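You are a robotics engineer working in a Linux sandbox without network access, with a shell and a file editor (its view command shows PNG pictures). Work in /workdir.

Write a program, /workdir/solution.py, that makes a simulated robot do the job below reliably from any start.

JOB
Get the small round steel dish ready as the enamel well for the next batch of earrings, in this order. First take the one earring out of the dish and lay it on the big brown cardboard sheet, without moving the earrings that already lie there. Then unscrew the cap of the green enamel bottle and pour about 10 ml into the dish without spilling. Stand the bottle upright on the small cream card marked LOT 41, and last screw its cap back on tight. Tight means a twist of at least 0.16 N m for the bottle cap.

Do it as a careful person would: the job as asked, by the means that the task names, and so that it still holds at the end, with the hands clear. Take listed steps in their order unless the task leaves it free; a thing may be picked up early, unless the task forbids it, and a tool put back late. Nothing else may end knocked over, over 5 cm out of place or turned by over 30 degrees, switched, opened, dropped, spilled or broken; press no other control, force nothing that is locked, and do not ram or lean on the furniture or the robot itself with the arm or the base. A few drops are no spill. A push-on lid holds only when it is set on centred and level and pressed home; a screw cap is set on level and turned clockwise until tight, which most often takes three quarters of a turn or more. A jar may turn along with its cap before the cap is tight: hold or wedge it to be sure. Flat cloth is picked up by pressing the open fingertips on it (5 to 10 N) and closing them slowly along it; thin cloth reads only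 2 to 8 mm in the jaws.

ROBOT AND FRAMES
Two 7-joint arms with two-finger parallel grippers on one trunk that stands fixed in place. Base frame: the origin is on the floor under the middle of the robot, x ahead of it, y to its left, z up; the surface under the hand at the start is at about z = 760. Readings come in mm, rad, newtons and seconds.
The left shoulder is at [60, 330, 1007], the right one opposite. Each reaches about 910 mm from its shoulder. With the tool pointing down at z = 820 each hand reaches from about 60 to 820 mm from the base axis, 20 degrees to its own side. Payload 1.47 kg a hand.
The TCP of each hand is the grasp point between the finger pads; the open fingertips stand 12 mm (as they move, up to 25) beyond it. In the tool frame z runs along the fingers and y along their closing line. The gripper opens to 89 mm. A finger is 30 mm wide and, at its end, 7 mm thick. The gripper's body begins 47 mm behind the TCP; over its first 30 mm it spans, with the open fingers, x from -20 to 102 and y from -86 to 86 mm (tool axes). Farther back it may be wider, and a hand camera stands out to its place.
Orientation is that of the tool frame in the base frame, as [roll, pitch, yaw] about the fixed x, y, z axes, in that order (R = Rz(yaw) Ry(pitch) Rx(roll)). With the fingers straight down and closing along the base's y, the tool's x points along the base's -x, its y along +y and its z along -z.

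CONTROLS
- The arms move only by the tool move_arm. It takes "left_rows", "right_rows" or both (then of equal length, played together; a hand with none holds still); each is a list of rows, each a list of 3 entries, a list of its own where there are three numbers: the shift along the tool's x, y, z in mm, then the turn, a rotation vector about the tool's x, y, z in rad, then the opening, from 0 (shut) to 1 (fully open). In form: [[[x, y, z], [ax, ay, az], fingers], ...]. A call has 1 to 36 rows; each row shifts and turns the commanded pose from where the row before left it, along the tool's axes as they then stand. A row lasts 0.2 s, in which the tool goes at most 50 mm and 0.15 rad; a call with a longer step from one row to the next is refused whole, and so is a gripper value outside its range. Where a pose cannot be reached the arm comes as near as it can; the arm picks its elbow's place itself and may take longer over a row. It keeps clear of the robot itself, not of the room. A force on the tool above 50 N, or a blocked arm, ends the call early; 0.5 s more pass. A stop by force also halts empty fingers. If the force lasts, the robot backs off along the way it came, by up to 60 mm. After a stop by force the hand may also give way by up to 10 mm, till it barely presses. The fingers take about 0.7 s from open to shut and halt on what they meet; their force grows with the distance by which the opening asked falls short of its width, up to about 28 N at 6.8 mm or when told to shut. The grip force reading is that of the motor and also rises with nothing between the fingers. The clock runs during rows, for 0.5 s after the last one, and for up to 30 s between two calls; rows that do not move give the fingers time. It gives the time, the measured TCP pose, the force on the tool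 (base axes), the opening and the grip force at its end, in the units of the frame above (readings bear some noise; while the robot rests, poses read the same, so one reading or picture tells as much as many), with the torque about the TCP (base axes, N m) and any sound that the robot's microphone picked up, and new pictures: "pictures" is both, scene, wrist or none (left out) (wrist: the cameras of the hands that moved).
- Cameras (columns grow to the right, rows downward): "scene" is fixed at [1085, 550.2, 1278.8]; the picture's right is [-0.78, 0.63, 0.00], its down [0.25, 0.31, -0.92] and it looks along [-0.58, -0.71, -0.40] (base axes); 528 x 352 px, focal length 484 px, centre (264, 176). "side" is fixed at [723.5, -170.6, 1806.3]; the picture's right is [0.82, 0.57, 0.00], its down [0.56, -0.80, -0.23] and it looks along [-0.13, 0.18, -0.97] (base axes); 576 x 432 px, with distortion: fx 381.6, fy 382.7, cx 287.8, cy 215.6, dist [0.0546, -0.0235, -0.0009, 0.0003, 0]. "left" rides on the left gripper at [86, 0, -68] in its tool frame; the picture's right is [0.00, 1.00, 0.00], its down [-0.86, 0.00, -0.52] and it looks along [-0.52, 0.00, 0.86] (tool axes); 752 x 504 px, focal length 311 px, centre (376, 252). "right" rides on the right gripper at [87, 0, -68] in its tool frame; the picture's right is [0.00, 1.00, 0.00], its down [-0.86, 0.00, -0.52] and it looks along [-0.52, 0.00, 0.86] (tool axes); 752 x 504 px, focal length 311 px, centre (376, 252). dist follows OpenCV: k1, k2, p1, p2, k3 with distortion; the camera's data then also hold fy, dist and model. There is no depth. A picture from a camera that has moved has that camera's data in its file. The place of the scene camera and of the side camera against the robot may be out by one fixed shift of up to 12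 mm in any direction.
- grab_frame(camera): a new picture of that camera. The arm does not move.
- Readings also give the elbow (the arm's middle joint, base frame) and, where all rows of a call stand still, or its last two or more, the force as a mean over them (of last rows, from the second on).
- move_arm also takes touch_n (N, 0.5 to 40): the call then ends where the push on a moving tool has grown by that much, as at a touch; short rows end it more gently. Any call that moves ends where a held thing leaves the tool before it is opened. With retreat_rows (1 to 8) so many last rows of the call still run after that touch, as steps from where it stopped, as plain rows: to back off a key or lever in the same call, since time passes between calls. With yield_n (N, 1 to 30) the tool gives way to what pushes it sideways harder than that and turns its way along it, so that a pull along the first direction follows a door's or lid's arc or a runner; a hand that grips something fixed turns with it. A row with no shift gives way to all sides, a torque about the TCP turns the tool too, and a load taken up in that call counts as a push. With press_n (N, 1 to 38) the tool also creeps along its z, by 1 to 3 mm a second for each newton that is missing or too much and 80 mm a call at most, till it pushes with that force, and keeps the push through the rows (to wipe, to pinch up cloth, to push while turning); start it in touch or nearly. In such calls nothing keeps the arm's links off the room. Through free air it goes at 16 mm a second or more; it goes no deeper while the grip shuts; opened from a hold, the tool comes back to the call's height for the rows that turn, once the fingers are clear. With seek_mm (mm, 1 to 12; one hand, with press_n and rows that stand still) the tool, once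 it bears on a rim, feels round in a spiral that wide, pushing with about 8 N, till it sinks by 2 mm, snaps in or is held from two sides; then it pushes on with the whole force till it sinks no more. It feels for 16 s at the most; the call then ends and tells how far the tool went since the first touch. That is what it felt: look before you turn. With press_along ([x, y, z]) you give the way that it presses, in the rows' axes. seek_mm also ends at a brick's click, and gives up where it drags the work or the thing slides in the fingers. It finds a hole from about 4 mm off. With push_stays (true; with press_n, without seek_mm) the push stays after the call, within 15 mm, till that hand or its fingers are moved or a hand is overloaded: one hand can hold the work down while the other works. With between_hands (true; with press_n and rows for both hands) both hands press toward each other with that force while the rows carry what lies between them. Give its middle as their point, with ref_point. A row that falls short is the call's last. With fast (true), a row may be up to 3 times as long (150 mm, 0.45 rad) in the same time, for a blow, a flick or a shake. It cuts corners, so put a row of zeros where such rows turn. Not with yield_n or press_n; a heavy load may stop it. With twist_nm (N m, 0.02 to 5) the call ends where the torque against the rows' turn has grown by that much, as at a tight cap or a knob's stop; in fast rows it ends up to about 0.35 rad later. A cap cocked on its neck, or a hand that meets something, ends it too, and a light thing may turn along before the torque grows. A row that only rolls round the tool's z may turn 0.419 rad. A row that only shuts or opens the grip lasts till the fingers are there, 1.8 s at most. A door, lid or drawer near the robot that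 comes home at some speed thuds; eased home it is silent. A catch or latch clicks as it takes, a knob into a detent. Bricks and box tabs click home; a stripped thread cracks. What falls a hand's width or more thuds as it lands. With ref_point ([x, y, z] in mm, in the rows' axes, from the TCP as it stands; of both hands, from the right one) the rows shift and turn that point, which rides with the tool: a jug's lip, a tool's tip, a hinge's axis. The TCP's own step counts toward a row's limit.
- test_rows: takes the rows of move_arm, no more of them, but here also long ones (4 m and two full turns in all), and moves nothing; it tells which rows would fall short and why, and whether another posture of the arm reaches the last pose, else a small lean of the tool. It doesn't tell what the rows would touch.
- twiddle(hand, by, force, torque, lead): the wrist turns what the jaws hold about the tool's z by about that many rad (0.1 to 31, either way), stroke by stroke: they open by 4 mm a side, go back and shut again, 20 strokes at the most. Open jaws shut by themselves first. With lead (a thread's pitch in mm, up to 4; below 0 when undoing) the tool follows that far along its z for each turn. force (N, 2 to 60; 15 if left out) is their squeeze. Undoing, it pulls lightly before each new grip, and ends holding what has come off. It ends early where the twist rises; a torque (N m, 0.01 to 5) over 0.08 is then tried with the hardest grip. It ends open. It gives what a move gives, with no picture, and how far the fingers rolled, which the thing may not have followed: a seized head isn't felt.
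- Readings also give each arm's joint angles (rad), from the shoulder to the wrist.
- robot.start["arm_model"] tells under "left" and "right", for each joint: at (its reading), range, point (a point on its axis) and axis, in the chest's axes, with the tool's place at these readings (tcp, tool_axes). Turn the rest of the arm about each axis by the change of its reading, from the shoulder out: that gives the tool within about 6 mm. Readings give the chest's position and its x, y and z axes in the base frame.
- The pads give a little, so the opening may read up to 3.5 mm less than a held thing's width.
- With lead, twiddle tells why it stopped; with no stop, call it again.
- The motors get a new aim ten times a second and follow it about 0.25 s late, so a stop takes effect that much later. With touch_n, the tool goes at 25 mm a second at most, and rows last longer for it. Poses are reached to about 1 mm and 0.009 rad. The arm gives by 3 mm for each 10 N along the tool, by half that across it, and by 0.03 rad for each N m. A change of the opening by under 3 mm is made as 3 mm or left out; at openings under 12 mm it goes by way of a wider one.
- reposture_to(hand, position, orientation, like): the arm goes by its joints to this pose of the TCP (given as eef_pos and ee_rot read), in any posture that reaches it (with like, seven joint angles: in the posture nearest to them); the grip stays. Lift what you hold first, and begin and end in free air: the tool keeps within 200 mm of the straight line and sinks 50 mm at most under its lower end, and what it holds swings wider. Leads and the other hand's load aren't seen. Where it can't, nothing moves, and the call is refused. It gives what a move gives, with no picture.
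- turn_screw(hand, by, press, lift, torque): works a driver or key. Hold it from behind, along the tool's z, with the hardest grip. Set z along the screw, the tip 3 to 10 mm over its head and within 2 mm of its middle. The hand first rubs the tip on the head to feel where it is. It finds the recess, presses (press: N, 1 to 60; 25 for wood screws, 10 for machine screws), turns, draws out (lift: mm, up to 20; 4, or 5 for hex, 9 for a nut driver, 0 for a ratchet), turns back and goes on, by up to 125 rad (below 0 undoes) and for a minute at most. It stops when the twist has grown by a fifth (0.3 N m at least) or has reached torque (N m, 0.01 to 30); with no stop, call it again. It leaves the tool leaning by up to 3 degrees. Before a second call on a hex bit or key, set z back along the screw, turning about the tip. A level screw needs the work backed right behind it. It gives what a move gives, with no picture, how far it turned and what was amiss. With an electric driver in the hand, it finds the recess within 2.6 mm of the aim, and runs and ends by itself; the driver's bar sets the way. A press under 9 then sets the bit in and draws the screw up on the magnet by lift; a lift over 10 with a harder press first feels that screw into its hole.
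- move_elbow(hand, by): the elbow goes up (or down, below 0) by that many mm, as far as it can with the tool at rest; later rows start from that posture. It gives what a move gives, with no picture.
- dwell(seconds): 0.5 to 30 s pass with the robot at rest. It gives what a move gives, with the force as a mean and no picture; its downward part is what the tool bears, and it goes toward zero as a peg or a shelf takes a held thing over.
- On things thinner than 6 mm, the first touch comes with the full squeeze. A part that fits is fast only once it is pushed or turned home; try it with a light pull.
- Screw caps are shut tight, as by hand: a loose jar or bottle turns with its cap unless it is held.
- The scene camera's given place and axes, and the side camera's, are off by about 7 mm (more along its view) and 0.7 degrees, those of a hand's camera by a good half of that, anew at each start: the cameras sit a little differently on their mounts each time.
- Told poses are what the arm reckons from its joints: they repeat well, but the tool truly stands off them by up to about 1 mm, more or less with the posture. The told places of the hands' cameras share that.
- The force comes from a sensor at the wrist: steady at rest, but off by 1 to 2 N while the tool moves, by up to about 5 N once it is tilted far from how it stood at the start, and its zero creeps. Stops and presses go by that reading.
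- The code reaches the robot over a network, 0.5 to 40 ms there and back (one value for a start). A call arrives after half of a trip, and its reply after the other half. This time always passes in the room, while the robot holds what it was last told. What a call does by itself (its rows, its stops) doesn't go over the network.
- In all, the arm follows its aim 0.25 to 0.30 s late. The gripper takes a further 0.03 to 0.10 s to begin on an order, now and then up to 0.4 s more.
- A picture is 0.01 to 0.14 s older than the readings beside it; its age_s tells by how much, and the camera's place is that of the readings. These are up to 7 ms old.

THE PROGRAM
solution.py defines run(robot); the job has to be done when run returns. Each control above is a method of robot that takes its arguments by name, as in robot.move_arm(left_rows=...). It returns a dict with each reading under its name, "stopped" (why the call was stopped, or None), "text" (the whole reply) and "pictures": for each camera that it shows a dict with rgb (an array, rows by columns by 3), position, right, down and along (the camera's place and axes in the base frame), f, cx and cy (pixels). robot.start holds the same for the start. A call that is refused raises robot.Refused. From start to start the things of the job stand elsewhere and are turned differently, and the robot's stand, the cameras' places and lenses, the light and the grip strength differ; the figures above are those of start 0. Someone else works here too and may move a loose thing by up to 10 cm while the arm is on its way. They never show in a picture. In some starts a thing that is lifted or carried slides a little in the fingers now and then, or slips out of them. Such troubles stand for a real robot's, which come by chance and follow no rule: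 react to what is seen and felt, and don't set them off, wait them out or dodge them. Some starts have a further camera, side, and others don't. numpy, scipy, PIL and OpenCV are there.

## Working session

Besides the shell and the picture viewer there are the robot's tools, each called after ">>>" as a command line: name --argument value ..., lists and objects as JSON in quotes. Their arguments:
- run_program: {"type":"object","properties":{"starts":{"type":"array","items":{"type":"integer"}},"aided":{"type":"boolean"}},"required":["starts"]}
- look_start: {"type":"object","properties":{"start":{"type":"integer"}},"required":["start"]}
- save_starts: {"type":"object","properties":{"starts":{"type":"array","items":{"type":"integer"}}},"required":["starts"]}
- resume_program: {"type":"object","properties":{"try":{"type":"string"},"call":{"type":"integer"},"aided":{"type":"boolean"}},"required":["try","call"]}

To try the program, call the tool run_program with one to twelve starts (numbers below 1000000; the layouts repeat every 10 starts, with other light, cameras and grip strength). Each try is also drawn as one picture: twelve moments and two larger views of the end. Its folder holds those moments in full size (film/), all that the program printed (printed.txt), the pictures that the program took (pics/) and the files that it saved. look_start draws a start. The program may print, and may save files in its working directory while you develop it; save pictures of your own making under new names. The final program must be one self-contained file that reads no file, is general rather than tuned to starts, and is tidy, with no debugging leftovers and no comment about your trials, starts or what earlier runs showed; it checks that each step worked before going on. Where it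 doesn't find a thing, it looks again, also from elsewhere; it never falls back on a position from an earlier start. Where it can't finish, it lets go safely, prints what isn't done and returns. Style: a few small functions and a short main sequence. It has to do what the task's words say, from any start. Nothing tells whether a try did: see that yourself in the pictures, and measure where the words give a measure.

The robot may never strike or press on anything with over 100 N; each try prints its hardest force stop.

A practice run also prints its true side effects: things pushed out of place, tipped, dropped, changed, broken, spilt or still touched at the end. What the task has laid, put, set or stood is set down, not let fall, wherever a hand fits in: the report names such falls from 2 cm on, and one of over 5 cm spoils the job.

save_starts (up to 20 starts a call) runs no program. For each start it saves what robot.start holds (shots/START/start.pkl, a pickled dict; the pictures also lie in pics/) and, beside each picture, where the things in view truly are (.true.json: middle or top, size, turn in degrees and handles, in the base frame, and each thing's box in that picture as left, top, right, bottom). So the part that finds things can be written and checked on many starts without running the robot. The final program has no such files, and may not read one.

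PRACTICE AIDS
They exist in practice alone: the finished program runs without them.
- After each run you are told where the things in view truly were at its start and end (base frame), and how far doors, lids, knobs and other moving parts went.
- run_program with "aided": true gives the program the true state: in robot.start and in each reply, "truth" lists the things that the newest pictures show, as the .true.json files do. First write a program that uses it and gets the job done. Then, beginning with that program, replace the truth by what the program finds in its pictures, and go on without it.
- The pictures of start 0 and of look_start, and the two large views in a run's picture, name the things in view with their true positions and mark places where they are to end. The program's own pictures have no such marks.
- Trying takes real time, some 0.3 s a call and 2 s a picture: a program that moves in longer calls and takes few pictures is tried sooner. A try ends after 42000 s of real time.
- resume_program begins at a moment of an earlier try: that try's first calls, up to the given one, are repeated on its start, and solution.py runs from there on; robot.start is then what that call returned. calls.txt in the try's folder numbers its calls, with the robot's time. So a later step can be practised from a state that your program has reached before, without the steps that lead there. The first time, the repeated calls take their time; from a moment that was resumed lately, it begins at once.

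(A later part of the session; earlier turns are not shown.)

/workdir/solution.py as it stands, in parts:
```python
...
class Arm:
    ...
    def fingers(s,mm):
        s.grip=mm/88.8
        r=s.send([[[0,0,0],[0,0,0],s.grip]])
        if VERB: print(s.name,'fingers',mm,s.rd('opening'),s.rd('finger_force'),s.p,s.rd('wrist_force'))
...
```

View /workdir/v/a.png

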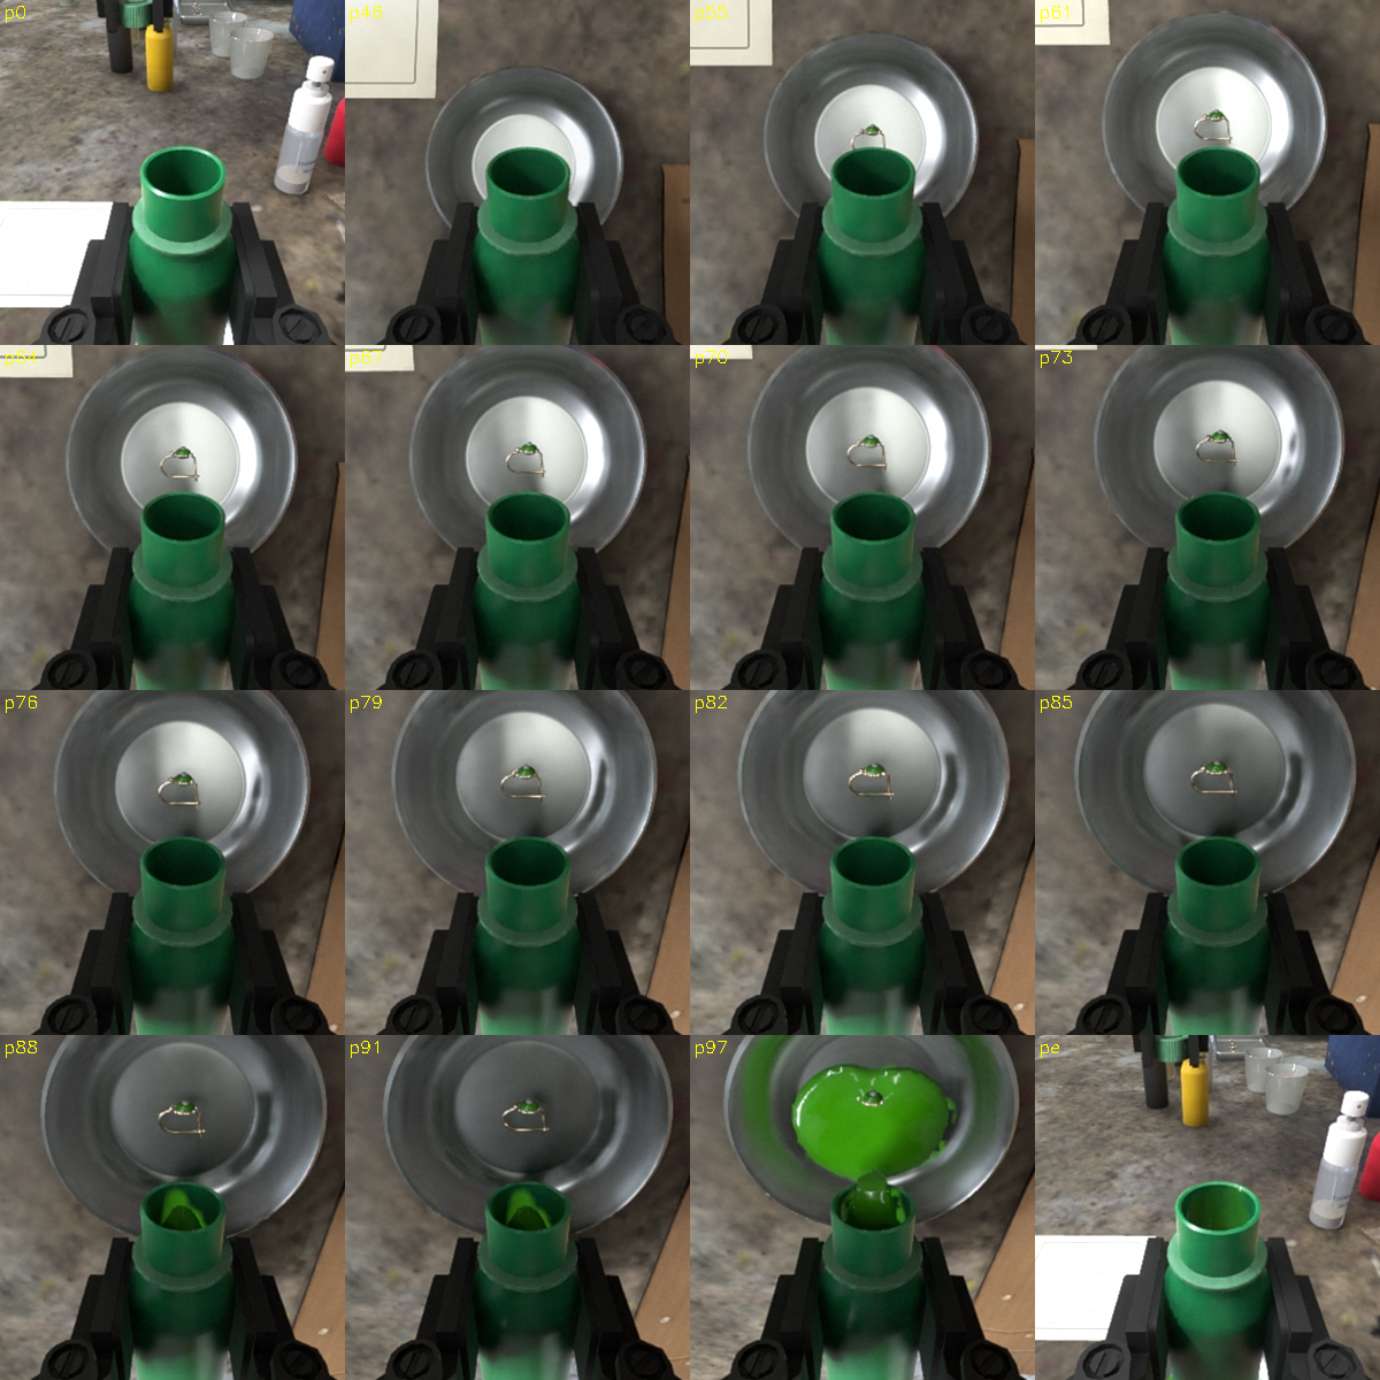

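View /workdir/v/b.png

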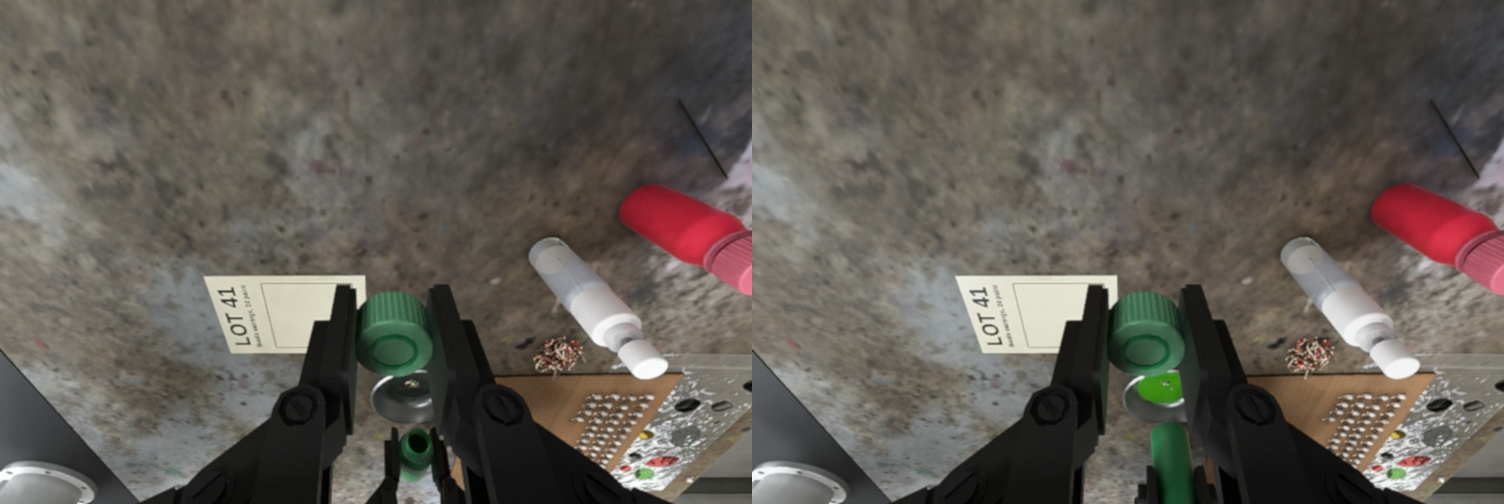

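```bash
cd /workdir
mkdir -p src; cat > src/1_arm.py <<'E'
"""Readies the steel dish as an enamel well: earring out, 10 ml in, bottle capped on its card.

Lengths are in mm and angles in degrees, in the base frame. A hand's attitude is (az, tilt):
the fingers lean by tilt from straight down toward the bearing az, with the camera on that side.
"""
import cv2
import numpy as np
from scipy.optimize import least_squares, minimize
from scipy.spatial.transform import Rotation

TABLE = 760.0
TIP = 25.3
FULL_OPENING = 88.8
UP = np.array([0.0, 0.0, 1.0])


class Trouble(Exception):
    """A step could not be finished."""


def attitude(az, tilt):
    return Rotation.from_euler("ZY", [az, -tilt], degrees=True).as_matrix() @ np.diag([1.0, -1, -1])


def heading(az):
    return np.array([np.cos(np.radians(az)), np.sin(np.radians(az)), 0.0])


def at(xy, z):
    return np.array([xy[0], xy[1], z], float)


def apart(a, b):
    return float(np.linalg.norm(np.subtract(a[:2], b[:2])))


class Hand:
    """One arm with its gripper and its camera; both hands share the newest readings."""

    def __init__(self, robot, name, readings):
        self.robot, self.name, self.readings = robot, name, readings
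        self.side = 1 if name == "left" else -1
        self.least_az = 150 if name == "left" else -150
        self.gap = FULL_OPENING
        self.mount = np.zeros(6)

    def read(self, key):
        return np.array(self.readings[f"{self.name}_{key}"], float)

    @property
    def pos(self):
        return self.read("eef_pos")

    @property
    def axes(self):
        return Rotation.from_euler("xyz", self.read("ee_rot")).as_matrix()

    @property
    def angles(self):
        _, y, z = self.axes.T
        az = (np.degrees(np.arctan2(y[0], -y[1])) - self.least_az) % 360 + self.least_az
        return az, np.degrees(np.arctan2(z @ heading(az), -z[2]))

    def play(self, rows, **options):
        """Runs the rows; returns why they were stopped, or None."""
        for i in range(0, len(rows), 36):
            part = [[list(map(float, s)), list(map(float, t)), self.gap / FULL_OPENING] for s, t in rows[i:i + 36]]
            reply = self.robot.move_arm(**{f"{self.name}_rows": part}, pictures="none", **options)
            self.readings.update(reply)
            if reply["stopped"]:
                return reply["stopped"]
        return None

    def go(self, pos=None, az=None, tilt=None, step=35, turn=7.5, point=np.zeros(3), **options):
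        """Moves a point of the tool (the TCP if none is given) in a line to pos."""
        p, R = self.pos, self.axes
        start = np.r_[p + R @ point, self.angles]
        goal = np.r_[start[:3] if pos is None else pos, start[3] if az is None else az, start[4] if tilt is None else tilt]
        way = goal - start
        sweep = np.hypot(*way[3:])
        count = int(np.ceil(max(np.linalg.norm(way[:3]) / step, sweep / turn, 0.5)))
        rows = []
        for share in np.arange(1, count + 1) / count:
            here = start + share * way
            S = attitude(*here[3:])
            q = here[:3] - S @ point
            rows.append((R.T @ (q - p), Rotation.from_matrix(R.T @ S).as_rotvec()))
            p, R = q, S
        stop = self.play(rows, **options)
        log(self, goal, p, R, stop)
        return stop

    def grip(self, gap, **options):
        self.gap = gap
        self.play([(np.zeros(3), np.zeros(3))], **options)
        log(self, gap, None, None, None)
        return float(self.read("opening"))

    def wait(self, seconds):
        self.readings.update(self.robot.dwell(seconds=seconds))

    def reposture(self, pos, az, tilt, like):
        turn = Rotation.from_matrix(attitude(az, tilt)).as_euler("xyz")
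        self.readings.update(self.robot.reposture_to(hand=self.name, position=list(map(float, pos)), orientation=list(map(float, turn)), like=like))

    def look(self, tag=""):
        reply = self.robot.grab_frame(camera=self.name)
        keep(self, reply, tag)
        return View(reply["pictures"][self.name], self.mount)

    def look_at(self, target, az, tilt, distance, tag=""):
        """Takes a picture with the target well clear of the fingers."""
        camera = np.array([87.0, 0, -68])
        sight = attitude(az, tilt) @ [-0.3, 0, 0.954]
        self.go(target - distance * sight, az, tilt, point=camera)
        return self.look(tag)

    def park(self):
        self.go(at(self.pos, max(self.pos[2], 950)))
        self.go([400, 300 * self.side, 1000], tilt=0)


class View:
    """A picture of a hand's camera, its pose corrected by the mount's measured error."""

    def __init__(self, picture, mount):
        self.picture, self.rgb = picture, picture["rgb"]
        told = np.column_stack([picture[key] for key in ("right", "down", "along")])
        self.axes = told @ Rotation.from_rotvec(mount[3:] / 1000).as_matrix()
        self.origin = picture["position"] + told @ mount[:3]
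        self.f, self.centre = picture["f"], np.array([picture["cx"], picture["cy"]]) - 0.5

    def pixels(self, points):
        local = (points - self.origin) @ self.axes
        return self.f * local[..., :2] / np.maximum(local[..., 2:], 1) + self.centre

    def points(self, pixels, z):
        flat = (pixels - self.centre) / self.f
        rays = np.concatenate([flat, np.ones_like(flat[..., :1])], -1) @ self.axes.T
        return self.origin + rays * (z - self.origin[2]) / rays[..., 2:]

    def sample(self, points, image=None):
        uv = self.pixels(points).astype(np.float32)
        return cv2.remap(self.rgb if image is None else image, uv[..., 0], uv[..., 1], cv2.INTER_LINEAR)


def grid(centre, half, cell):
    """Points of a level square, x along the columns and y along the rows."""
    steps = np.arange(-half, half + cell / 2, cell)
    x, y = np.meshgrid(steps, steps)
    return np.dstack([x, y, 0 * x]) + centre
E
cat > src/0_dev.py <<'E'
import pickle,os
LAST={}
def log(h,goal,p,R,stop):
    r=lambda v,n=1:np.round(np.array(v,float),n).tolist()
    if p is None: print(f'  {h.name[0]} grip',goal,'->',h.read('opening'),h.read('finger_force'),'t',h.readings['clock']);return
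    e=h.pos-p;a=np.degrees(Rotation.from_matrix(R.T@h.axes).magnitude())
    bad=np.linalg.norm(e)>3 or a>2
    print(f'  {h.name[0]} go',r(goal),('SHORT ' if bad and not stop else '')+'err',r(e),round(a,1),'F',r(h.read('wrist_force')),'q',r(h.read('joint angles'),2),'t',h.readings['clock'],('STOP '+stop.split(':')[1][:42]) if stop else '')
def keep(h,reply,tag):
    LAST['n']=LAST.get('n',0)+1
    LAST['truth']=reply.get('truth')
    pickle.dump(dict(pic=reply['pictures'][h.name],truth=reply.get('truth'),pos=h.pos,axes=h.axes,mount=h.mount,hand=h.name,opening=h.read('opening'),clock=h.readings['clock']),open(f"k{LAST['n']:03d}_{tag}.pkl",'wb'))
def true(name,near=None):
    c=[x for x in (LAST['truth'] or []) if x['name']==name]
    if near is not None: c.sort(key=lambda x:np.linalg.norm(np.array(x['centre'])-near))
    if c: LAST[name]=c[0]
    else: print('  (not in view)',name)
    return LAST.get(name)
def tc(name,near=None): return np.array(true(name,near)['centre'])
E
cat > e8.py <<'E'
def lean(hand,xy):
    d=np.array(xy[:2])-[60,330]
    az=np.degrees(np.arctan2(d[1],d[0]))+360
    r=np.linalg.norm(d)
    return az,float(np.interp(r,[660,780,840,880],[10,30,42,55]))
def run(robot):
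    rd=dict(robot.start);L,R=Hand(robot,'left',rd),Hand(robot,'right',rd)
    LAST['truth']=robot.start['truth']
    for n in('green enamel bottle','steel dish','lot card','cardboard sheet'): true(n)
    L.go([400,300,1050])
    for az,t in((180,0),(90,20),(0,35)): R.look_at(np.array([520,-100,TABLE]),az,t,290,'calR')
    dish=tc('steel dish')
    R.gap=24
    R.look_at(at(dish,767),90,15,250,'dish')
    R.look_at(at(dish,767),90,15,135,'ear');e=true('green earring');c=np.array(e['centre'])
    sheet=tc('cardboard sheet')
    az=(e['yaw']+90-5)%180+5
    R.go(at(c,830),az,0);R.look('ear')
    R.go(at(c,799),az,0);R.go(at(c,785),az,0,step=1.5,touch_n=1.5)
    R.play([(np.zeros(3),np.zeros(3))]*3,press_n=4);R.grip(0,press_n=4)
    R.go(at(c,830),step=10);R.look('held')
    spot=at(sheet+[-65,-10,0],0)
    R.go(at(spot,830),step=20);R.look('spot')
    R.go(at(spot,802));R.go(at(spot,780),step=1.5,touch_n=1);R.go(R.pos+2*UP);R.grip(24);R.go(R.pos+40*UP)
    R.look_at(at(spot,763),az,10,140,'laid');print('earring',true('green earring'),true('cardboard sheet')['centre'])
    R.look_at(at(dish,767),90,15,135,'empty')
    R.gap=70
    R.go([420,-300,950],90,0)
    R.reposture([420,-280,900],90,84,[.5,.6,-.4,2.4,1.8,1.7,-2.9])
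    for az,t in((180,0),(270,20),(360,35)): L.look_at(np.array([520,120,TABLE]),az,t,330,'calL')
    b=tc('green enamel bottle');az,t=lean(L,b)
    L.gap=42
    L.look_at(at(b,820),az,max(t,35),260,'bot');b=tc('green enamel bottle')
    point=np.array([0,0,12.])
    L.go(at(b,850)-attitude(az,t)[:,2]*50+10*UP,az,t,point=point);L.look('bot');b=tc('green enamel bottle')
    L.go(at(b,850),az,t,point=point,step=10);L.look('botnear');L.grip(0)
    L.go(at(b,975),az,t,point=point,step=20);L.look('carry')
    stage=np.array([390,-150.])
    L.go(at(stage,975),az,t,point=point,step=25);L.go(at(stage,860),az,t,point=point,step=20);L.look('carry')
    L.go(at(stage,835),az,t,point=point,step=1.5,touch_n=2);L.grip(42);L.go(L.pos+60*UP)
    L.go(at(stage+[0,80],1000),450,0)
    R.go(at(stage+[0,-100],811),90,84);R.look('side');b=tc('green enamel bottle');print('staged',true('green enamel bottle'))
    R.go(at(b+[0,-9,0],811),90,84,step=15);R.grip(0);R.look('inhand')
    L.gap=36
    L.go(at(b,920),410,0);L.look('top');b=tc('green enamel bottle')
    L.go(at(b,866),410,0,step=10)
    for i in range(6):
        L.grip(0);L.go(at(b,867+i*.8),485,0)
        if i>=3 and not L.go(L.pos+8*UP,step=1,touch_n=4): break
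        L.grip(36);L.go(at(b,866+i*.8+.8),410,0)
    R.look('off');print('off',true('green enamel bottle'),R.pos)
    L.go(L.pos+35*UP,450,0,step=15);R.look('off');L.look('cap');print('cap',true('bottle cap',L.pos),L.pos)
    L.go([420,200,900],450,0);L.look('cap')
    R.go(R.pos+50*UP,step=15);R.look('open')
    card=tc('lot card');print('END',true('steel dish')['centre'],card)
E
cat src/1_arm.py src/0_dev.py e8.py > solution.py
```

```text
(no output)
```

>>> run_program --starts '[0,3,5,8]' --aided true

```text
start 0: the program ran to its end; ended at 121 s after 85 calls; force stops 0; side effects: enamel green is still touched; enamel green/cap is still touched; picture: runs/009_start0/film.png
truly, at the start (base frame, mm): green earring middle [590.0, -61.0, 769.0], turned 90.0 degrees; cardboard sheet middle [758.0, -184.0, 762.0], turned 90.0 degrees; green enamel bottle middle [639.0, 145.0, 806.0], turned -72.0 degrees; steel dish middle [590.0, -60.0, 774.0], turned 90.0 degrees; lot card middle [480.0, 20.0, 760.0], turned 90.0 degrees; bottle cap middle [515.0, 330.0, 852.0], turned 90.0 degrees; bottle cap middle [570.0, 275.0, 852.0], turned 90.0 degrees; bottle cap middle [639.0, 145.0, 848.0], turned -72.0 degrees; black enamel bottle middle [515.0, 330.0, 808.0], turned 90.0 degrees; yellow enamel bottle middle [570.0, 275.0, 808.0], turned 90.0 degrees; bottle cap middle [575.0, 385.0, 852.0], turned 90.0 degrees; bottle cap middle [510.0, 450.0, 864.0], turned -90.0 degrees; spray button middle [685.0, 86.0, 861.0], slid to -0.0 (shut 0.0, open 5.0); white enamel bottle middle [575.0, 385.0, 808.0], turned 90.0 degrees; hardener bottle middle [510.0, 450.0, 814.0], turned -90.0 degrees; thinner spray bottle middle [685.0, 86.0, 805.0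], turned 30.0 degrees
truly, at the end (base frame, mm): cardboard sheet middle [758.0, -184.0, 762.0], turned 90.0 degrees; green enamel bottle middle [389.0, -149.0, 856.0], turned -72.0 degrees; steel dish middle [591.0, -59.0, 774.0], turned 90.0 degrees; lot card middle [480.0, 20.0, 760.0], turned 90.0 degrees; bottle cap middle [421.0, 200.0, 881.0], turned -167.0 degrees; bottle cap middle [515.0, 330.0, 852.0], turned 90.0 degrees; bottle cap middle [570.0, 275.0, 852.0], turned 90.0 degrees; black enamel bottle middle [515.0, 330.0, 808.0], turned 90.0 degrees; yellow enamel bottle middle [570.0, 275.0, 808.0], turned 90.0 degrees; bottle cap middle [575.0, 385.0, 852.0], turned 90.0 degrees; white enamel bottle middle [575.0, 385.0, 808.0], turned 90.0 degrees; bottle cap middle [510.0, 450.0, 864.0], turned -90.0 degrees; hardener bottle middle [510.0, 450.0, 814.0], turned -90.0 degrees; spray button middle [685.0, 86.0, 861.0], slid to -0.0 (shut 0.0, open 5.0); thinner spray bottle middle [685.0, 86.0, 805.0], turned 30.0 degrees; mixing cup middle [685.0, 320.0, 786.0], turned 90.0 degrees
truly, parts that move: spray button slides from 0 (shut) to 5 (open) mm: -0 at the start, -0 to -0 on the way, -0 at the end
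, -0.56, 2.44, 1.49, 1.79, -3.01] t 80.2 
  r grip 0 -> 32.0 28.1 t 81.9
  l go [390.0, -150.0, 920.0, 410.0, 0.0] err [0.6, -0.2, 0.4] 0.4 F [0.2, 0.2, 0.3] q [0.7, 0.44, 0.32, 1.61, -0.15, 1.12, 1.94] t 83.7 
  l go [390.0, -150.0, 866.0, 410.0, 0.0] err [-0.3, 0.4, -0.7] 0.4 F [0.0, -0.3, 0.1] q [0.71, 0.49, 0.31, 1.71, -0.17, 0.97, 1.95] t 85.5 
  l grip 0 -> 26.4 27.9 t 86.5
  l go [390.0, -150.0, 867.0, 485.0, 0.0] err [0.1, -0.3, -0.5] 0.2 F [0.9, 1.8, -1.4] q [1.19, 0.49, -0.26, 1.7, 0.14, 0.97, 3.06] t 89.8 
  l grip 36 -> 36.4 0.0 t 91.6
  l go [390.0, -150.0, 866.8, 410.0, 0.0] err [0.1, -0.1, -0.2] 0.3 F [0.4, -0.3, -0.1] q [0.99, 0.48, -0.03, 1.69, 0.02, 0.98, 1.83] t 94.4 
  l grip 0 -> 26.4 27.8 t 95.3
  l go [390.0, -150.0, 867.8, 485.0, 0.0] err [0.1, 0.4, -0.7] 0.4 F [0.3, 0.3, 0.2] q [1.17, 0.48, -0.24, 1.7, 0.14, 0.97, 3.06] t 98.1 
  l grip 36 -> 36.4 0.0 t 99.1
  l go [390.0, -150.0, 867.6, 410.0, 0.0] err [0.1, 0.2, 0.2] 0.3 F [0.3, 0.1, -0.2] q [0.99, 0.47, -0.02, 1.7, 0.0, 0.96, 1.84] t 101.8 
  l grip 0 -> 26.0 27.7 t 102.8
  l go [390.0, -150.0, 868.6, 485.0, 0.0] err [-0.1, 0.4, -0.7] 0.3 F [0.1, 0.1, 0.2] q [1.17, 0.48, -0.23, 1.7, 0.13, 0.98, 3.07] t 105.6 
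  l grip 36 -> 36.4 0.0 t 106.5
  l go [390.0, -150.0, 868.4, 410.0, 0.0] err [0.1, 0.2, 0.6] 0.5 F [0.1, -0.2, 0.2] q [0.97, 0.47, -0.01, 1.7, 0.01, 0.97, 1.84] t 109.3 
  l grip 0 -> 26.0 28.1 t 110.5
  l go [390.0, -150.0, 869.4, 485.0, 0.0] err [0.3, 0.1, 0.3] 0.4 F [0.3, 0.4, 2.4] q [1.19, 0.48, -0.26, 1.7, 0.15, 0.97, 3.05] t 113.0 
  l go [390.3, -149.9, 877.7, 484.8, -0.3] err [0.0, 0.4, -0.3] 0.2 F [0.4, 0.2, -0.2] q [1.19, 0.47, -0.26, 1.69, 0.14, 0.99, 3.05] t 115.2 
off {'name': 'green enamel bottle', 'centre': [390.0, -149.0, 806.0], 'size': [33.0, 33.0, 92.0], 'yaw': -72.0, 'tilt': 0, 'foot_top_z': [760.0, 852.0]} [ 390.6 -159.2  810.6]
  l go [390.3, -149.5, 912.4, 450.0, 0.0] err [-0.2, -0.1, 0.4] 0.5 F [0.3, 0.2, 0.0] q [1.11, 0.43, -0.17, 1.64, 0.08, 1.09, 2.5] t 116.8 
cap {'name': 'bottle cap', 'centre': [390.0, -150.0, 894.0], 'size': [27.0, 27.0, 15.0], 'yaw': -166.0, 'tilt': 1, 'foot_top_z': [887.0, 902.0]} [ 390.1 -149.6  912.8]
  l go [420.0, 200.0, 900.0, 450.0, 0.0] err [1.0, 1.1, -0.2] 0.4 F [0.1, 0.5, -0.4] q [0.82, -0.22, -0.47, 2.45, -0.13, 0.89, 2.02] t 119.7 
  r go [390.7, -159.0, 860.6, 90.1, 83.8] err [-0.7, 0.1, -0.1] 0.1 F [0.1, 0.2, -0.6] q [0.42, 0.42, -0.64, 2.51, 1.44, 1.75, -2.9] t 121.1 
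END [591.0, -59.0, 774.0] [480.  20. 760.]

start 3: the program ran to its end; ended at 114 s after 85 calls; force stops 0; side effects: enamel green is still touched; enamel green/cap is still touched; picture: runs/009_start3/film.png
truly, at the start (base frame, mm): cardboard sheet middle [808.0, -233.0, 762.0], turned 90.0 degrees; green enamel bottle middle [875.0, 190.0, 806.0], turned -125.0 degrees; steel dish middle [640.0, -110.0, 774.0], turned 90.0 degrees; lot card middle [530.0, -30.0, 760.0], turned 90.0 degrees; bottle cap middle [565.0, 280.0, 852.0], turned 90.0 degrees; cigarette butt middle [625.0, -490.0, 767.0], turned -20.0 degrees; bottle cap middle [620.0, 225.0, 852.0], turned 90.0 degrees; twisted foil scrap middle [676.0, -533.0, 769.0], turned 90.0 degrees; lump of char middle [652.0, -495.0, 767.0], turned 90.0 degrees; twisted foil scrap middle [674.0, -512.0, 768.0], turned 90.0 degrees; black ashtray middle [671.0, -503.0, 774.0], turned 89.0 degrees; black enamel bottle middle [565.0, 280.0, 808.0], turned 90.0 degrees; twisted foil scrap middle [703.0, -534.0, 768.0], turned 90.0 degrees; yellow enamel bottle middle [620.0, 225.0, 808.0], turned 90.0 degrees; bottle cap middle [560.0, 400.0, 864.0], turned -90.0 degrees; cigarette butt middle [718.0, -514.0, 767.0], turned 36.0 degrees
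truly, at the end (base frame, mm): cardboard sheet middle [808.0, -233.0, 762.0], turned 90.0 degrees; green enamel bottle middle [388.0, -152.0, 856.0], turned -125.0 degrees; steel dish middle [640.0, -109.0, 774.0], turned 90.0 degrees; lot card middle [530.0, -30.0, 760.0], turned 90.0 degrees; bottle cap middle [421.0, 200.0, 882.0], turned 140.0 degrees; bottle cap middle [565.0, 280.0, 852.0], turned 90.0 degrees; black enamel bottle middle [565.0, 280.0, 808.0], turned 90.0 degrees; bottle cap middle [620.0, 225.0, 852.0], turned 90.0 degrees; yellow enamel bottle middle [620.0, 225.0, 808.0], turned 90.0 degrees; bottle cap middle [560.0, 400.0, 864.0], turned -90.0 degrees; bottle cap middle [625.0, 335.0, 852.0], turned 90.0 degrees; hardener bottle middle [560.0, 400.0, 814.0], turned -90.0 degrees; white enamel bottle middle [625.0, 335.0, 808.0], turned 90.0 degrees; stick tin middle [565.0, 480.0, 795.0], turned 90.0 degrees; wooden stirrer middle [565.0, 497.0, 828.0], turned 90.0 degrees; mixing cup middle [735.0, 270.0, 786.0], turned 90.0 degrees
truly, parts that move: spray button slides from 0 (shut) to 5 (open) mm: -0 at the start, -0 to -0 on the way, -0 at the end; blanks drawer slides from 0 (shut) to 85 (open) mm: -0 at the start, -0 to -0 on the way, -0 at the end; red drawer slides from 0 (shut) to 85 (open) mm: 0 at the start, 0 to 0 on the way, 0 at the end
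5, 1.49, 1.8, -3.02] t 75.1 
  r grip 0 -> 32.3 28.0 t 76.3
  l go [389.0, -151.0, 920.0, 410.0, 0.0] err [0.4, -0.4, 1.1] 0.3 F [0.2, 0.5, 0.1] q [0.58, 0.46, 0.48, 1.62, -0.22, 1.12, 1.99] t 78.1 
  l go [389.0, -151.0, 866.0, 410.0, 0.0] err [-0.3, 0.2, -0.5] 0.4 F [-0.4, -0.2, 0.0] q [0.57, 0.52, 0.48, 1.7, -0.28, 0.99, 2.02] t 79.8 
  l grip 0 -> 26.5 28.4 t 80.8
  l go [389.0, -151.0, 867.0, 485.0, 0.0] err [0.2, 0.1, -0.6] 0.2 F [0.7, -1.1, -0.4] q [1.17, 0.49, -0.24, 1.7, 0.14, 0.98, 3.06] t 83.4 
  l grip 36 -> 36.4 0.0 t 84.3
  l go [389.0, -151.0, 866.8, 410.0, 0.0] err [-0.2, 0.0, -0.2] 0.4 F [-0.3, -0.2, 0.1] q [0.99, 0.47, -0.02, 1.7, 0.01, 0.96, 1.83] t 87.1 
  l grip 0 -> 25.8 27.6 t 88.2
  l go [389.0, -151.0, 867.8, 485.0, 0.0] err [0.0, -0.2, -0.4] 0.3 F [0.8, -1.3, -0.1] q [1.2, 0.49, -0.27, 1.7, 0.16, 0.97, 3.05] t 91.0 
  l grip 36 -> 36.4 0.1 t 92.0
  l go [389.0, -151.0, 867.6, 410.0, 0.0] err [-0.8, -0.1, 0.3] 0.5 F [-0.2, -0.2, 0.1] q [1.02, 0.47, -0.05, 1.71, 0.02, 0.96, 1.83] t 94.7 
  l grip 0 -> 25.8 27.6 t 95.7
  l go [389.0, -151.0, 868.6, 485.0, 0.0] err [0.3, -0.4, 0.1] 0.1 F [0.0, -2.0, 0.2] q [1.19, 0.49, -0.26, 1.69, 0.14, 0.98, 3.06] t 98.2 
  l grip 36 -> 36.4 0.0 t 99.2
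  l go [389.0, -151.0, 868.4, 410.0, 0.0] err [-0.1, -0.3, 0.1] 0.3 F [-0.1, -0.3, 0.0] q [1.0, 0.48, -0.03, 1.69, 0.02, 0.98, 1.83] t 102.0 
  l grip 0 -> 26.5 27.8 t 102.9
  l go [389.0, -151.0, 869.4, 485.0, 0.0] err [0.2, -0.1, -0.2] 0.4 F [-0.4, -0.6, 0.1] q [1.18, 0.48, -0.25, 1.69, 0.14, 0.98, 3.07] t 105.7 
  l go [389.2, -151.1, 877.2, 485.4, 0.1] err [0.1, 0.3, 0.6] 0.2 F [-0.3, 0.0, -0.3] q [1.18, 0.47, -0.25, 1.68, 0.13, 1.0, 3.07] t 107.8 
off {'name': 'green enamel bottle', 'centre': [389.0, -151.0, 806.0], 'size': [33.0, 33.0, 92.0], 'yaw': -125.0, 'tilt': 0, 'foot_top_z': [760.0, 852.0]} [ 388.7 -160.   810.1]
  l go [389.3, -150.8, 912.8, 450.0, 0.0] err [0.4, 0.0, 0.2] 0.3 F [-0.4, -0.2, 0.0] q [1.09, 0.43, -0.15, 1.64, 0.08, 1.08, 2.49] t 109.5 
cap {'name': 'bottle cap', 'centre': [390.0, -151.0, 895.0], 'size': [27.0, 27.0, 15.0], 'yaw': 140.0, 'tilt': 0, 'foot_top_z': [887.0, 902.0]} [ 389.7 -150.8  913. ]
  l go [420.0, 200.0, 900.0, 450.0, 0.0] err [0.4, -0.3, -0.4] 0.3 F [-0.2, -0.4, 0.2] q [0.82, -0.22, -0.46, 2.46, -0.13, 0.89, 2.02] t 112.3 
  r go [388.7, -160.0, 860.1, 90.0, 83.8] err [-0.9, -0.6, 0.0] 0.1 F [-0.2, 0.2, 0.7] q [0.4, 0.41, -0.62, 2.52, 1.43, 1.74, -2.9] t 113.7 
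END [640.0, -109.0, 774.0] [530. -30. 760.]

start 5: the program ran to its end; ended at 121 s after 85 calls; force stops 0; side effects: enamel green is still touched; enamel green/cap is still touched; picture: runs/009_start5/film.png
truly, at the start (base frame, mm): green earring middle [590.0, -110.0, 769.0], turned 90.0 degrees; cardboard sheet middle [758.0, -233.0, 762.0], turned 90.0 degrees; green enamel bottle middle [887.0, 88.0, 806.0], turned 13.0 degrees; steel dish middle [590.0, -110.0, 774.0], turned 90.0 degrees; lot card middle [471.0, 8.0, 760.0], turned -178.0 degrees; bottle cap middle [515.0, 280.0, 852.0], turned 90.0 degrees; bottle cap middle [570.0, 225.0, 852.0], turned 90.0 degrees; black enamel bottle middle [515.0, 280.0, 808.0], turned 90.0 degrees; yellow enamel bottle middle [570.0, 225.0, 808.0], turned 90.0 degrees; bottle cap middle [575.0, 335.0, 852.0], turned 90.0 degrees; bottle cap middle [510.0, 400.0, 864.0], turned -90.0 degrees; white enamel bottle middle [575.0, 335.0, 808.0], turned 90.0 degrees; hardener bottle middle [510.0, 400.0, 814.0], turned -90.0 degrees; spray button middle [685.0, 37.0, 861.0], slid to -0.0 (shut 0.0, open 5.0); mixing cup middle [685.0, 270.0, 786.0], turned 90.0 degrees; thinner spray bottle middle [685.0, 37.0, 805.0], turned 30.0 degrees
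truly, at the end (base frame, mm): cardboard sheet middle [758.0, -234.0, 762.0], turned 90.0 degrees; green enamel bottle middle [390.0, -150.0, 856.0], turned 13.0 degrees; steel dish middle [592.0, -104.0, 774.0], turned 91.0 degrees; lot card middle [471.0, 8.0, 760.0], turned -178.0 degrees; bottle cap middle [420.0, 200.0, 883.0], turned -82.0 degrees; bottle cap middle [515.0, 280.0, 852.0], turned 90.0 degrees; black enamel bottle middle [515.0, 280.0, 808.0], turned 90.0 degrees; bottle cap middle [570.0, 225.0, 852.0], turned 90.0 degrees; yellow enamel bottle middle [570.0, 225.0, 808.0], turned 90.0 degrees; bottle cap middle [575.0, 335.0, 852.0], turned 90.0 degrees; bottle cap middle [510.0, 400.0, 864.0], turned -90.0 degrees; white enamel bottle middle [575.0, 335.0, 808.0], turned 90.0 degrees; hardener bottle middle [510.0, 400.0, 814.0], turned -90.0 degrees; mixing cup middle [685.0, 270.0, 786.0], turned 90.0 degrees; mixing cup middle [665.0, 350.0, 786.0], turned 90.0 degrees; spray button middle [685.0, 37.0, 861.0], slid to -0.0 (shut 0.0, open 5.0)
truly, parts that move: spray button slides from 0 (shut) to 5 (open) mm: -0 at the start, -0 to -0 on the way, -0 at the end; blanks drawer slides from 0 (shut) to 85 (open) mm: -0 at the start, -0 to -0 on the way, -0 at the end; yellow drawer slides from 0 (shut) to 85 (open) mm: 0 at the start, 0 to 0 on the way, 0 at the end
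0.61, -0.56, 2.45, 1.5, 1.79, -3.01] t 83.3 
  r grip 0 -> 31.5 28.3 t 84.8
  l go [390.0, -150.0, 920.0, 410.0, 0.0] err [0.8, -0.5, 0.0] 0.2 F [0.0, 0.0, 0.4] q [1.04, 0.42, -0.09, 1.62, 0.04, 1.1, 1.81] t 86.6 
  l go [390.0, -150.0, 866.0, 410.0, 0.0] err [-0.5, 0.5, -0.5] 0.2 F [0.3, 0.0, 0.3] q [1.03, 0.48, -0.08, 1.7, 0.05, 0.97, 1.81] t 88.3 
  l grip 0 -> 26.4 27.9 t 89.3
  l go [390.0, -150.0, 867.0, 485.0, 0.0] err [-0.5, 0.2, -0.4] 0.3 F [1.6, -1.0, 0.7] q [1.21, 0.49, -0.29, 1.7, 0.16, 0.98, 3.04] t 91.8 
  l grip 36 -> 35.7 0.0 t 92.7
  l go [390.0, -150.0, 866.8, 410.0, 0.0] err [-0.2, 0.3, -0.2] 0.1 F [0.2, -0.1, 0.3] q [1.02, 0.48, -0.06, 1.7, 0.04, 0.97, 1.82] t 95.3 
  l grip 0 -> 26.4 27.9 t 96.2
  l go [390.0, -150.0, 867.8, 485.0, 0.0] err [0.0, 0.0, 0.0] 0.4 F [-0.2, -0.3, 0.6] q [1.2, 0.48, -0.27, 1.7, 0.16, 0.97, 3.05] t 98.7 
  l grip 36 -> 35.7 0.1 t 99.7
  l go [390.0, -150.0, 867.6, 410.0, 0.0] err [0.4, 0.0, 0.3] 0.2 F [-0.1, -0.4, 0.5] q [1.01, 0.48, -0.05, 1.7, 0.03, 0.97, 1.82] t 102.4 
  l grip 0 -> 26.4 27.8 t 103.5
  l go [390.0, -150.0, 868.6, 485.0, 0.0] err [0.3, -0.1, 0.0] 0.2 F [-1.0, -0.7, 0.3] q [1.22, 0.49, -0.3, 1.69, 0.18, 0.99, 3.04] t 106.3 
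  l grip 36 -> 35.7 0.0 t 107.2
  l go [390.0, -150.0, 868.4, 410.0, 0.0] err [0.5, -0.2, -0.2] 0.4 F [0.1, -0.3, 0.1] q [1.03, 0.47, -0.08, 1.7, 0.04, 0.97, 1.81] t 109.9 
  l grip 0 -> 26.4 27.5 t 110.9
  l go [390.0, -150.0, 869.4, 485.0, 0.0] err [0.3, 0.1, 0.2] 0.1 F [0.0, -0.5, 0.1] q [1.21, 0.49, -0.29, 1.69, 0.16, 0.99, 3.05] t 113.4 
  l go [390.3, -149.9, 877.6, 485.0, 0.1] err [0.0, 0.0, 0.0] 0.1 F [0.1, 0.0, 0.1] q [1.21, 0.48, -0.29, 1.68, 0.16, 1.0, 3.05] t 115.5 
off {'name': 'green enamel bottle', 'centre': [390.0, -150.0, 806.0], 'size': [33.0, 33.0, 92.0], 'yaw': 13.0, 'tilt': 0, 'foot_top_z': [760.0, 852.0]} [ 390.3 -159.2  810.5]
  l go [390.3, -149.9, 912.6, 450.0, 0.0] err [-0.3, -0.3, 0.3] 0.1 F [0.0, -0.2, 0.1] q [1.13, 0.43, -0.19, 1.64, 0.09, 1.08, 2.48] t 117.1 
cap {'name': 'bottle cap', 'centre': [390.0, -150.0, 895.0], 'size': [27.0, 27.0, 15.0], 'yaw': -82.0, 'tilt': 0, 'foot_top_z': [887.0, 903.0]} [ 390.  -150.2  912.9]
  l go [420.0, 200.0, 900.0, 450.0, 0.0] err [-0.2, -0.1, 0.5] 0.4 F [0.1, -0.4, 0.3] q [0.86, -0.23, -0.5, 2.45, -0.14, 0.9, 2.04] t 120.0 
  r go [390.4, -159.3, 860.5, 89.8, 83.8] err [-0.1, 0.1, 0.3] 0.1 F [0.6, -1.0, 0.6] q [0.4, 0.41, -0.62, 2.52, 1.44, 1.74, -2.9] t 121.4 
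END [592.0, -104.0, 774.0] [471.   8. 760.]

start 8: the program ran to its end; ended at 117 s after 85 calls; force stops 0; side effects: enamel green is still touched; enamel green/cap is still touched; picture: runs/009_start8/film.png
truly, at the start (base frame, mm): green earring middle [590.0, -61.0, 769.0], turned 90.0 degrees; cardboard sheet middle [758.0, -184.0, 762.0], turned 90.0 degrees; green enamel bottle middle [587.0, 220.0, 806.0], turned 35.0 degrees; steel dish middle [590.0, -60.0, 774.0], turned 90.0 degrees; lot card middle [480.0, 20.0, 760.0], turned 90.0 degrees; bottle cap middle [515.0, 330.0, 852.0], turned 90.0 degrees; bottle cap middle [570.0, 275.0, 852.0], turned 90.0 degrees; bottle cap middle [587.0, 220.0, 848.0], turned 35.0 degrees; black enamel bottle middle [515.0, 330.0, 808.0], turned 90.0 degrees; bottle cap middle [575.0, 385.0, 852.0], turned 90.0 degrees; bottle cap middle [510.0, 450.0, 864.0], turned -90.0 degrees; yellow enamel bottle middle [570.0, 275.0, 808.0], turned 90.0 degrees; white enamel bottle middle [575.0, 385.0, 808.0], turned 90.0 degrees; hardener bottle middle [510.0, 450.0, 814.0], turned -90.0 degrees; spray button middle [685.0, 86.0, 861.0], slid to -0.0 (shut 0.0, open 5.0); mixing cup middle [685.0, 320.0, 786.0], turned 90.0 degrees
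truly, at the end (base frame, mm): green earring middle [691.0, -191.0, 765.0], turned 98.0 degrees; cardboard sheet middle [758.0, -184.0, 762.0], turned 90.0 degrees; green enamel bottle middle [389.0, -150.0, 856.0], turned 35.0 degrees; steel dish middle [591.0, -47.0, 774.0], turned 94.0 degrees; lot card middle [480.0, 20.0, 760.0], turned 90.0 degrees; bottle cap middle [420.0, 200.0, 882.0], turned -60.0 degrees; bottle cap middle [515.0, 330.0, 852.0], turned 90.0 degrees; bottle cap middle [570.0, 275.0, 852.0], turned 90.0 degrees; black enamel bottle middle [515.0, 330.0, 808.0], turned 90.0 degrees; yellow enamel bottle middle [570.0, 275.0, 808.0], turned 90.0 degrees; bottle cap middle [575.0, 385.0, 852.0], turned 90.0 degrees; white enamel bottle middle [575.0, 385.0, 808.0], turned 90.0 degrees; bottle cap middle [510.0, 450.0, 864.0], turned -90.0 degrees; hardener bottle middle [510.0, 450.0, 814.0], turned -90.0 degrees; spray button middle [685.0, 86.0, 861.0], slid to -0.0 (shut 0.0, open 5.0); thinner spray bottle middle [685.0, 86.0, 805.0], turned 30.0 degrees
truly, parts that move: spray button slides from 0 (shut) to 5 (open) mm: -0 at the start, -0 to -0 on the way, -0 at the end
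0.61, -0.57, 2.45, 1.49, 1.79, -3.01] t 77.4 
  r grip 0 -> 32.3 27.8 t 78.6
  l go [390.0, -150.0, 920.0, 410.0, 0.0] err [0.2, -0.3, -0.2] 0.2 F [0.0, 0.1, 0.3] q [1.9, 1.13, -1.56, 1.54, 1.13, 1.57, 1.23] t 80.4 
  l go [390.0, -150.0, 866.0, 410.0, 0.0] err [-0.6, 0.9, -0.1] 0.1 F [-0.1, -0.1, 0.0] q [1.92, 1.19, -1.5, 1.62, 1.2, 1.49, 1.2] t 82.2 
  l grip 0 -> 26.2 28.0 t 83.2
  l go [390.0, -150.0, 867.0, 485.0, 0.0] err [-0.3, 0.3, 0.0] 0.3 F [0.1, -0.1, 0.1] q [1.92, 1.28, -1.59, 1.61, 1.28, 1.57, 2.49] t 86.0 
  l grip 36 -> 35.5 0.0 t 86.9
  l go [390.0, -150.0, 866.8, 410.0, 0.0] err [-0.4, 0.3, 0.3] 0.3 F [0.1, -0.1, -0.1] q [1.92, 1.19, -1.5, 1.61, 1.19, 1.5, 1.2] t 89.7 
  l grip 0 -> 26.2 27.8 t 90.7
  l go [390.0, -150.0, 867.8, 485.0, 0.0] err [-0.3, -0.3, 0.1] 0.1 F [0.1, 0.3, 2.0] q [1.92, 1.28, -1.59, 1.6, 1.28, 1.58, 2.49] t 93.5 
  l grip 36 -> 35.5 0.0 t 94.5
  l go [390.0, -150.0, 867.6, 410.0, 0.0] err [0.0, 0.8, 0.7] 0.1 F [0.0, -0.2, 0.4] q [1.92, 1.19, -1.51, 1.61, 1.2, 1.5, 1.2] t 97.0 
  l grip 0 -> 26.2 27.3 t 98.0
  l go [390.0, -150.0, 868.6, 485.0, 0.0] err [-0.6, -0.1, 0.7] 0.3 F [0.2, 1.6, -1.1] q [1.92, 1.29, -1.59, 1.6, 1.28, 1.58, 2.5] t 100.8 
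  l grip 36 -> 35.5 0.1 t 101.8
  l go [390.0, -150.0, 868.4, 410.0, 0.0] err [0.5, -0.4, -0.1] 0.3 F [-0.3, -0.1, -0.2] q [1.92, 1.19, -1.51, 1.61, 1.2, 1.5, 1.2] t 104.5 
  l grip 0 -> 26.2 28.1 t 105.5
  l go [390.0, -150.0, 869.4, 485.0, 0.0] err [0.1, 0.0, -0.1] 0.2 F [-0.2, 0.0, -0.1] q [1.92, 1.29, -1.6, 1.61, 1.29, 1.58, 2.49] t 108.3 
  l go [390.1, -150.0, 877.3, 485.1, -0.1] err [0.8, -0.2, 0.5] 0.2 F [-0.3, 0.0, -0.3] q [1.91, 1.27, -1.6, 1.59, 1.27, 1.59, 2.49] t 110.5 
off {'name': 'green enamel bottle', 'centre': [390.0, -150.0, 806.0], 'size': [33.0, 33.0, 92.0], 'yaw': 35.0, 'tilt': 0, 'foot_top_z': [760.0, 852.0]} [ 389.6 -159.1  810.6]
  l go [390.9, -150.2, 912.8, 450.0, 0.0] err [-1.2, 0.0, -0.4] 0.4 F [0.1, -0.3, 0.0] q [1.91, 1.19, -1.6, 1.56, 1.18, 1.6, 1.92] t 112.2 
cap {'name': 'bottle cap', 'centre': [390.0, -150.0, 895.0], 'size': [27.0, 27.0, 15.0], 'yaw': -59.0, 'tilt': 1, 'foot_top_z': [887.0, 902.0]} [ 389.7 -150.2  912.4]
  l go [420.0, 200.0, 900.0, 450.0, 0.0] err [0.4, 0.0, -0.9] 0.4 F [-0.2, 0.1, 0.0] q [1.95, 1.09, -1.87, 2.36, 1.03, 1.43, 1.12] t 115.1 
  r go [389.5, -159.0, 860.7, 90.3, 83.8] err [-0.2, -0.4, -0.4] 0.4 F [-0.1, -0.1, -0.4] q [0.4, 0.42, -0.62, 2.51, 1.44, 1.74, -2.9] t 116.5 
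END [591.0, -47.0, 774.0] [480.  20. 760.]
```

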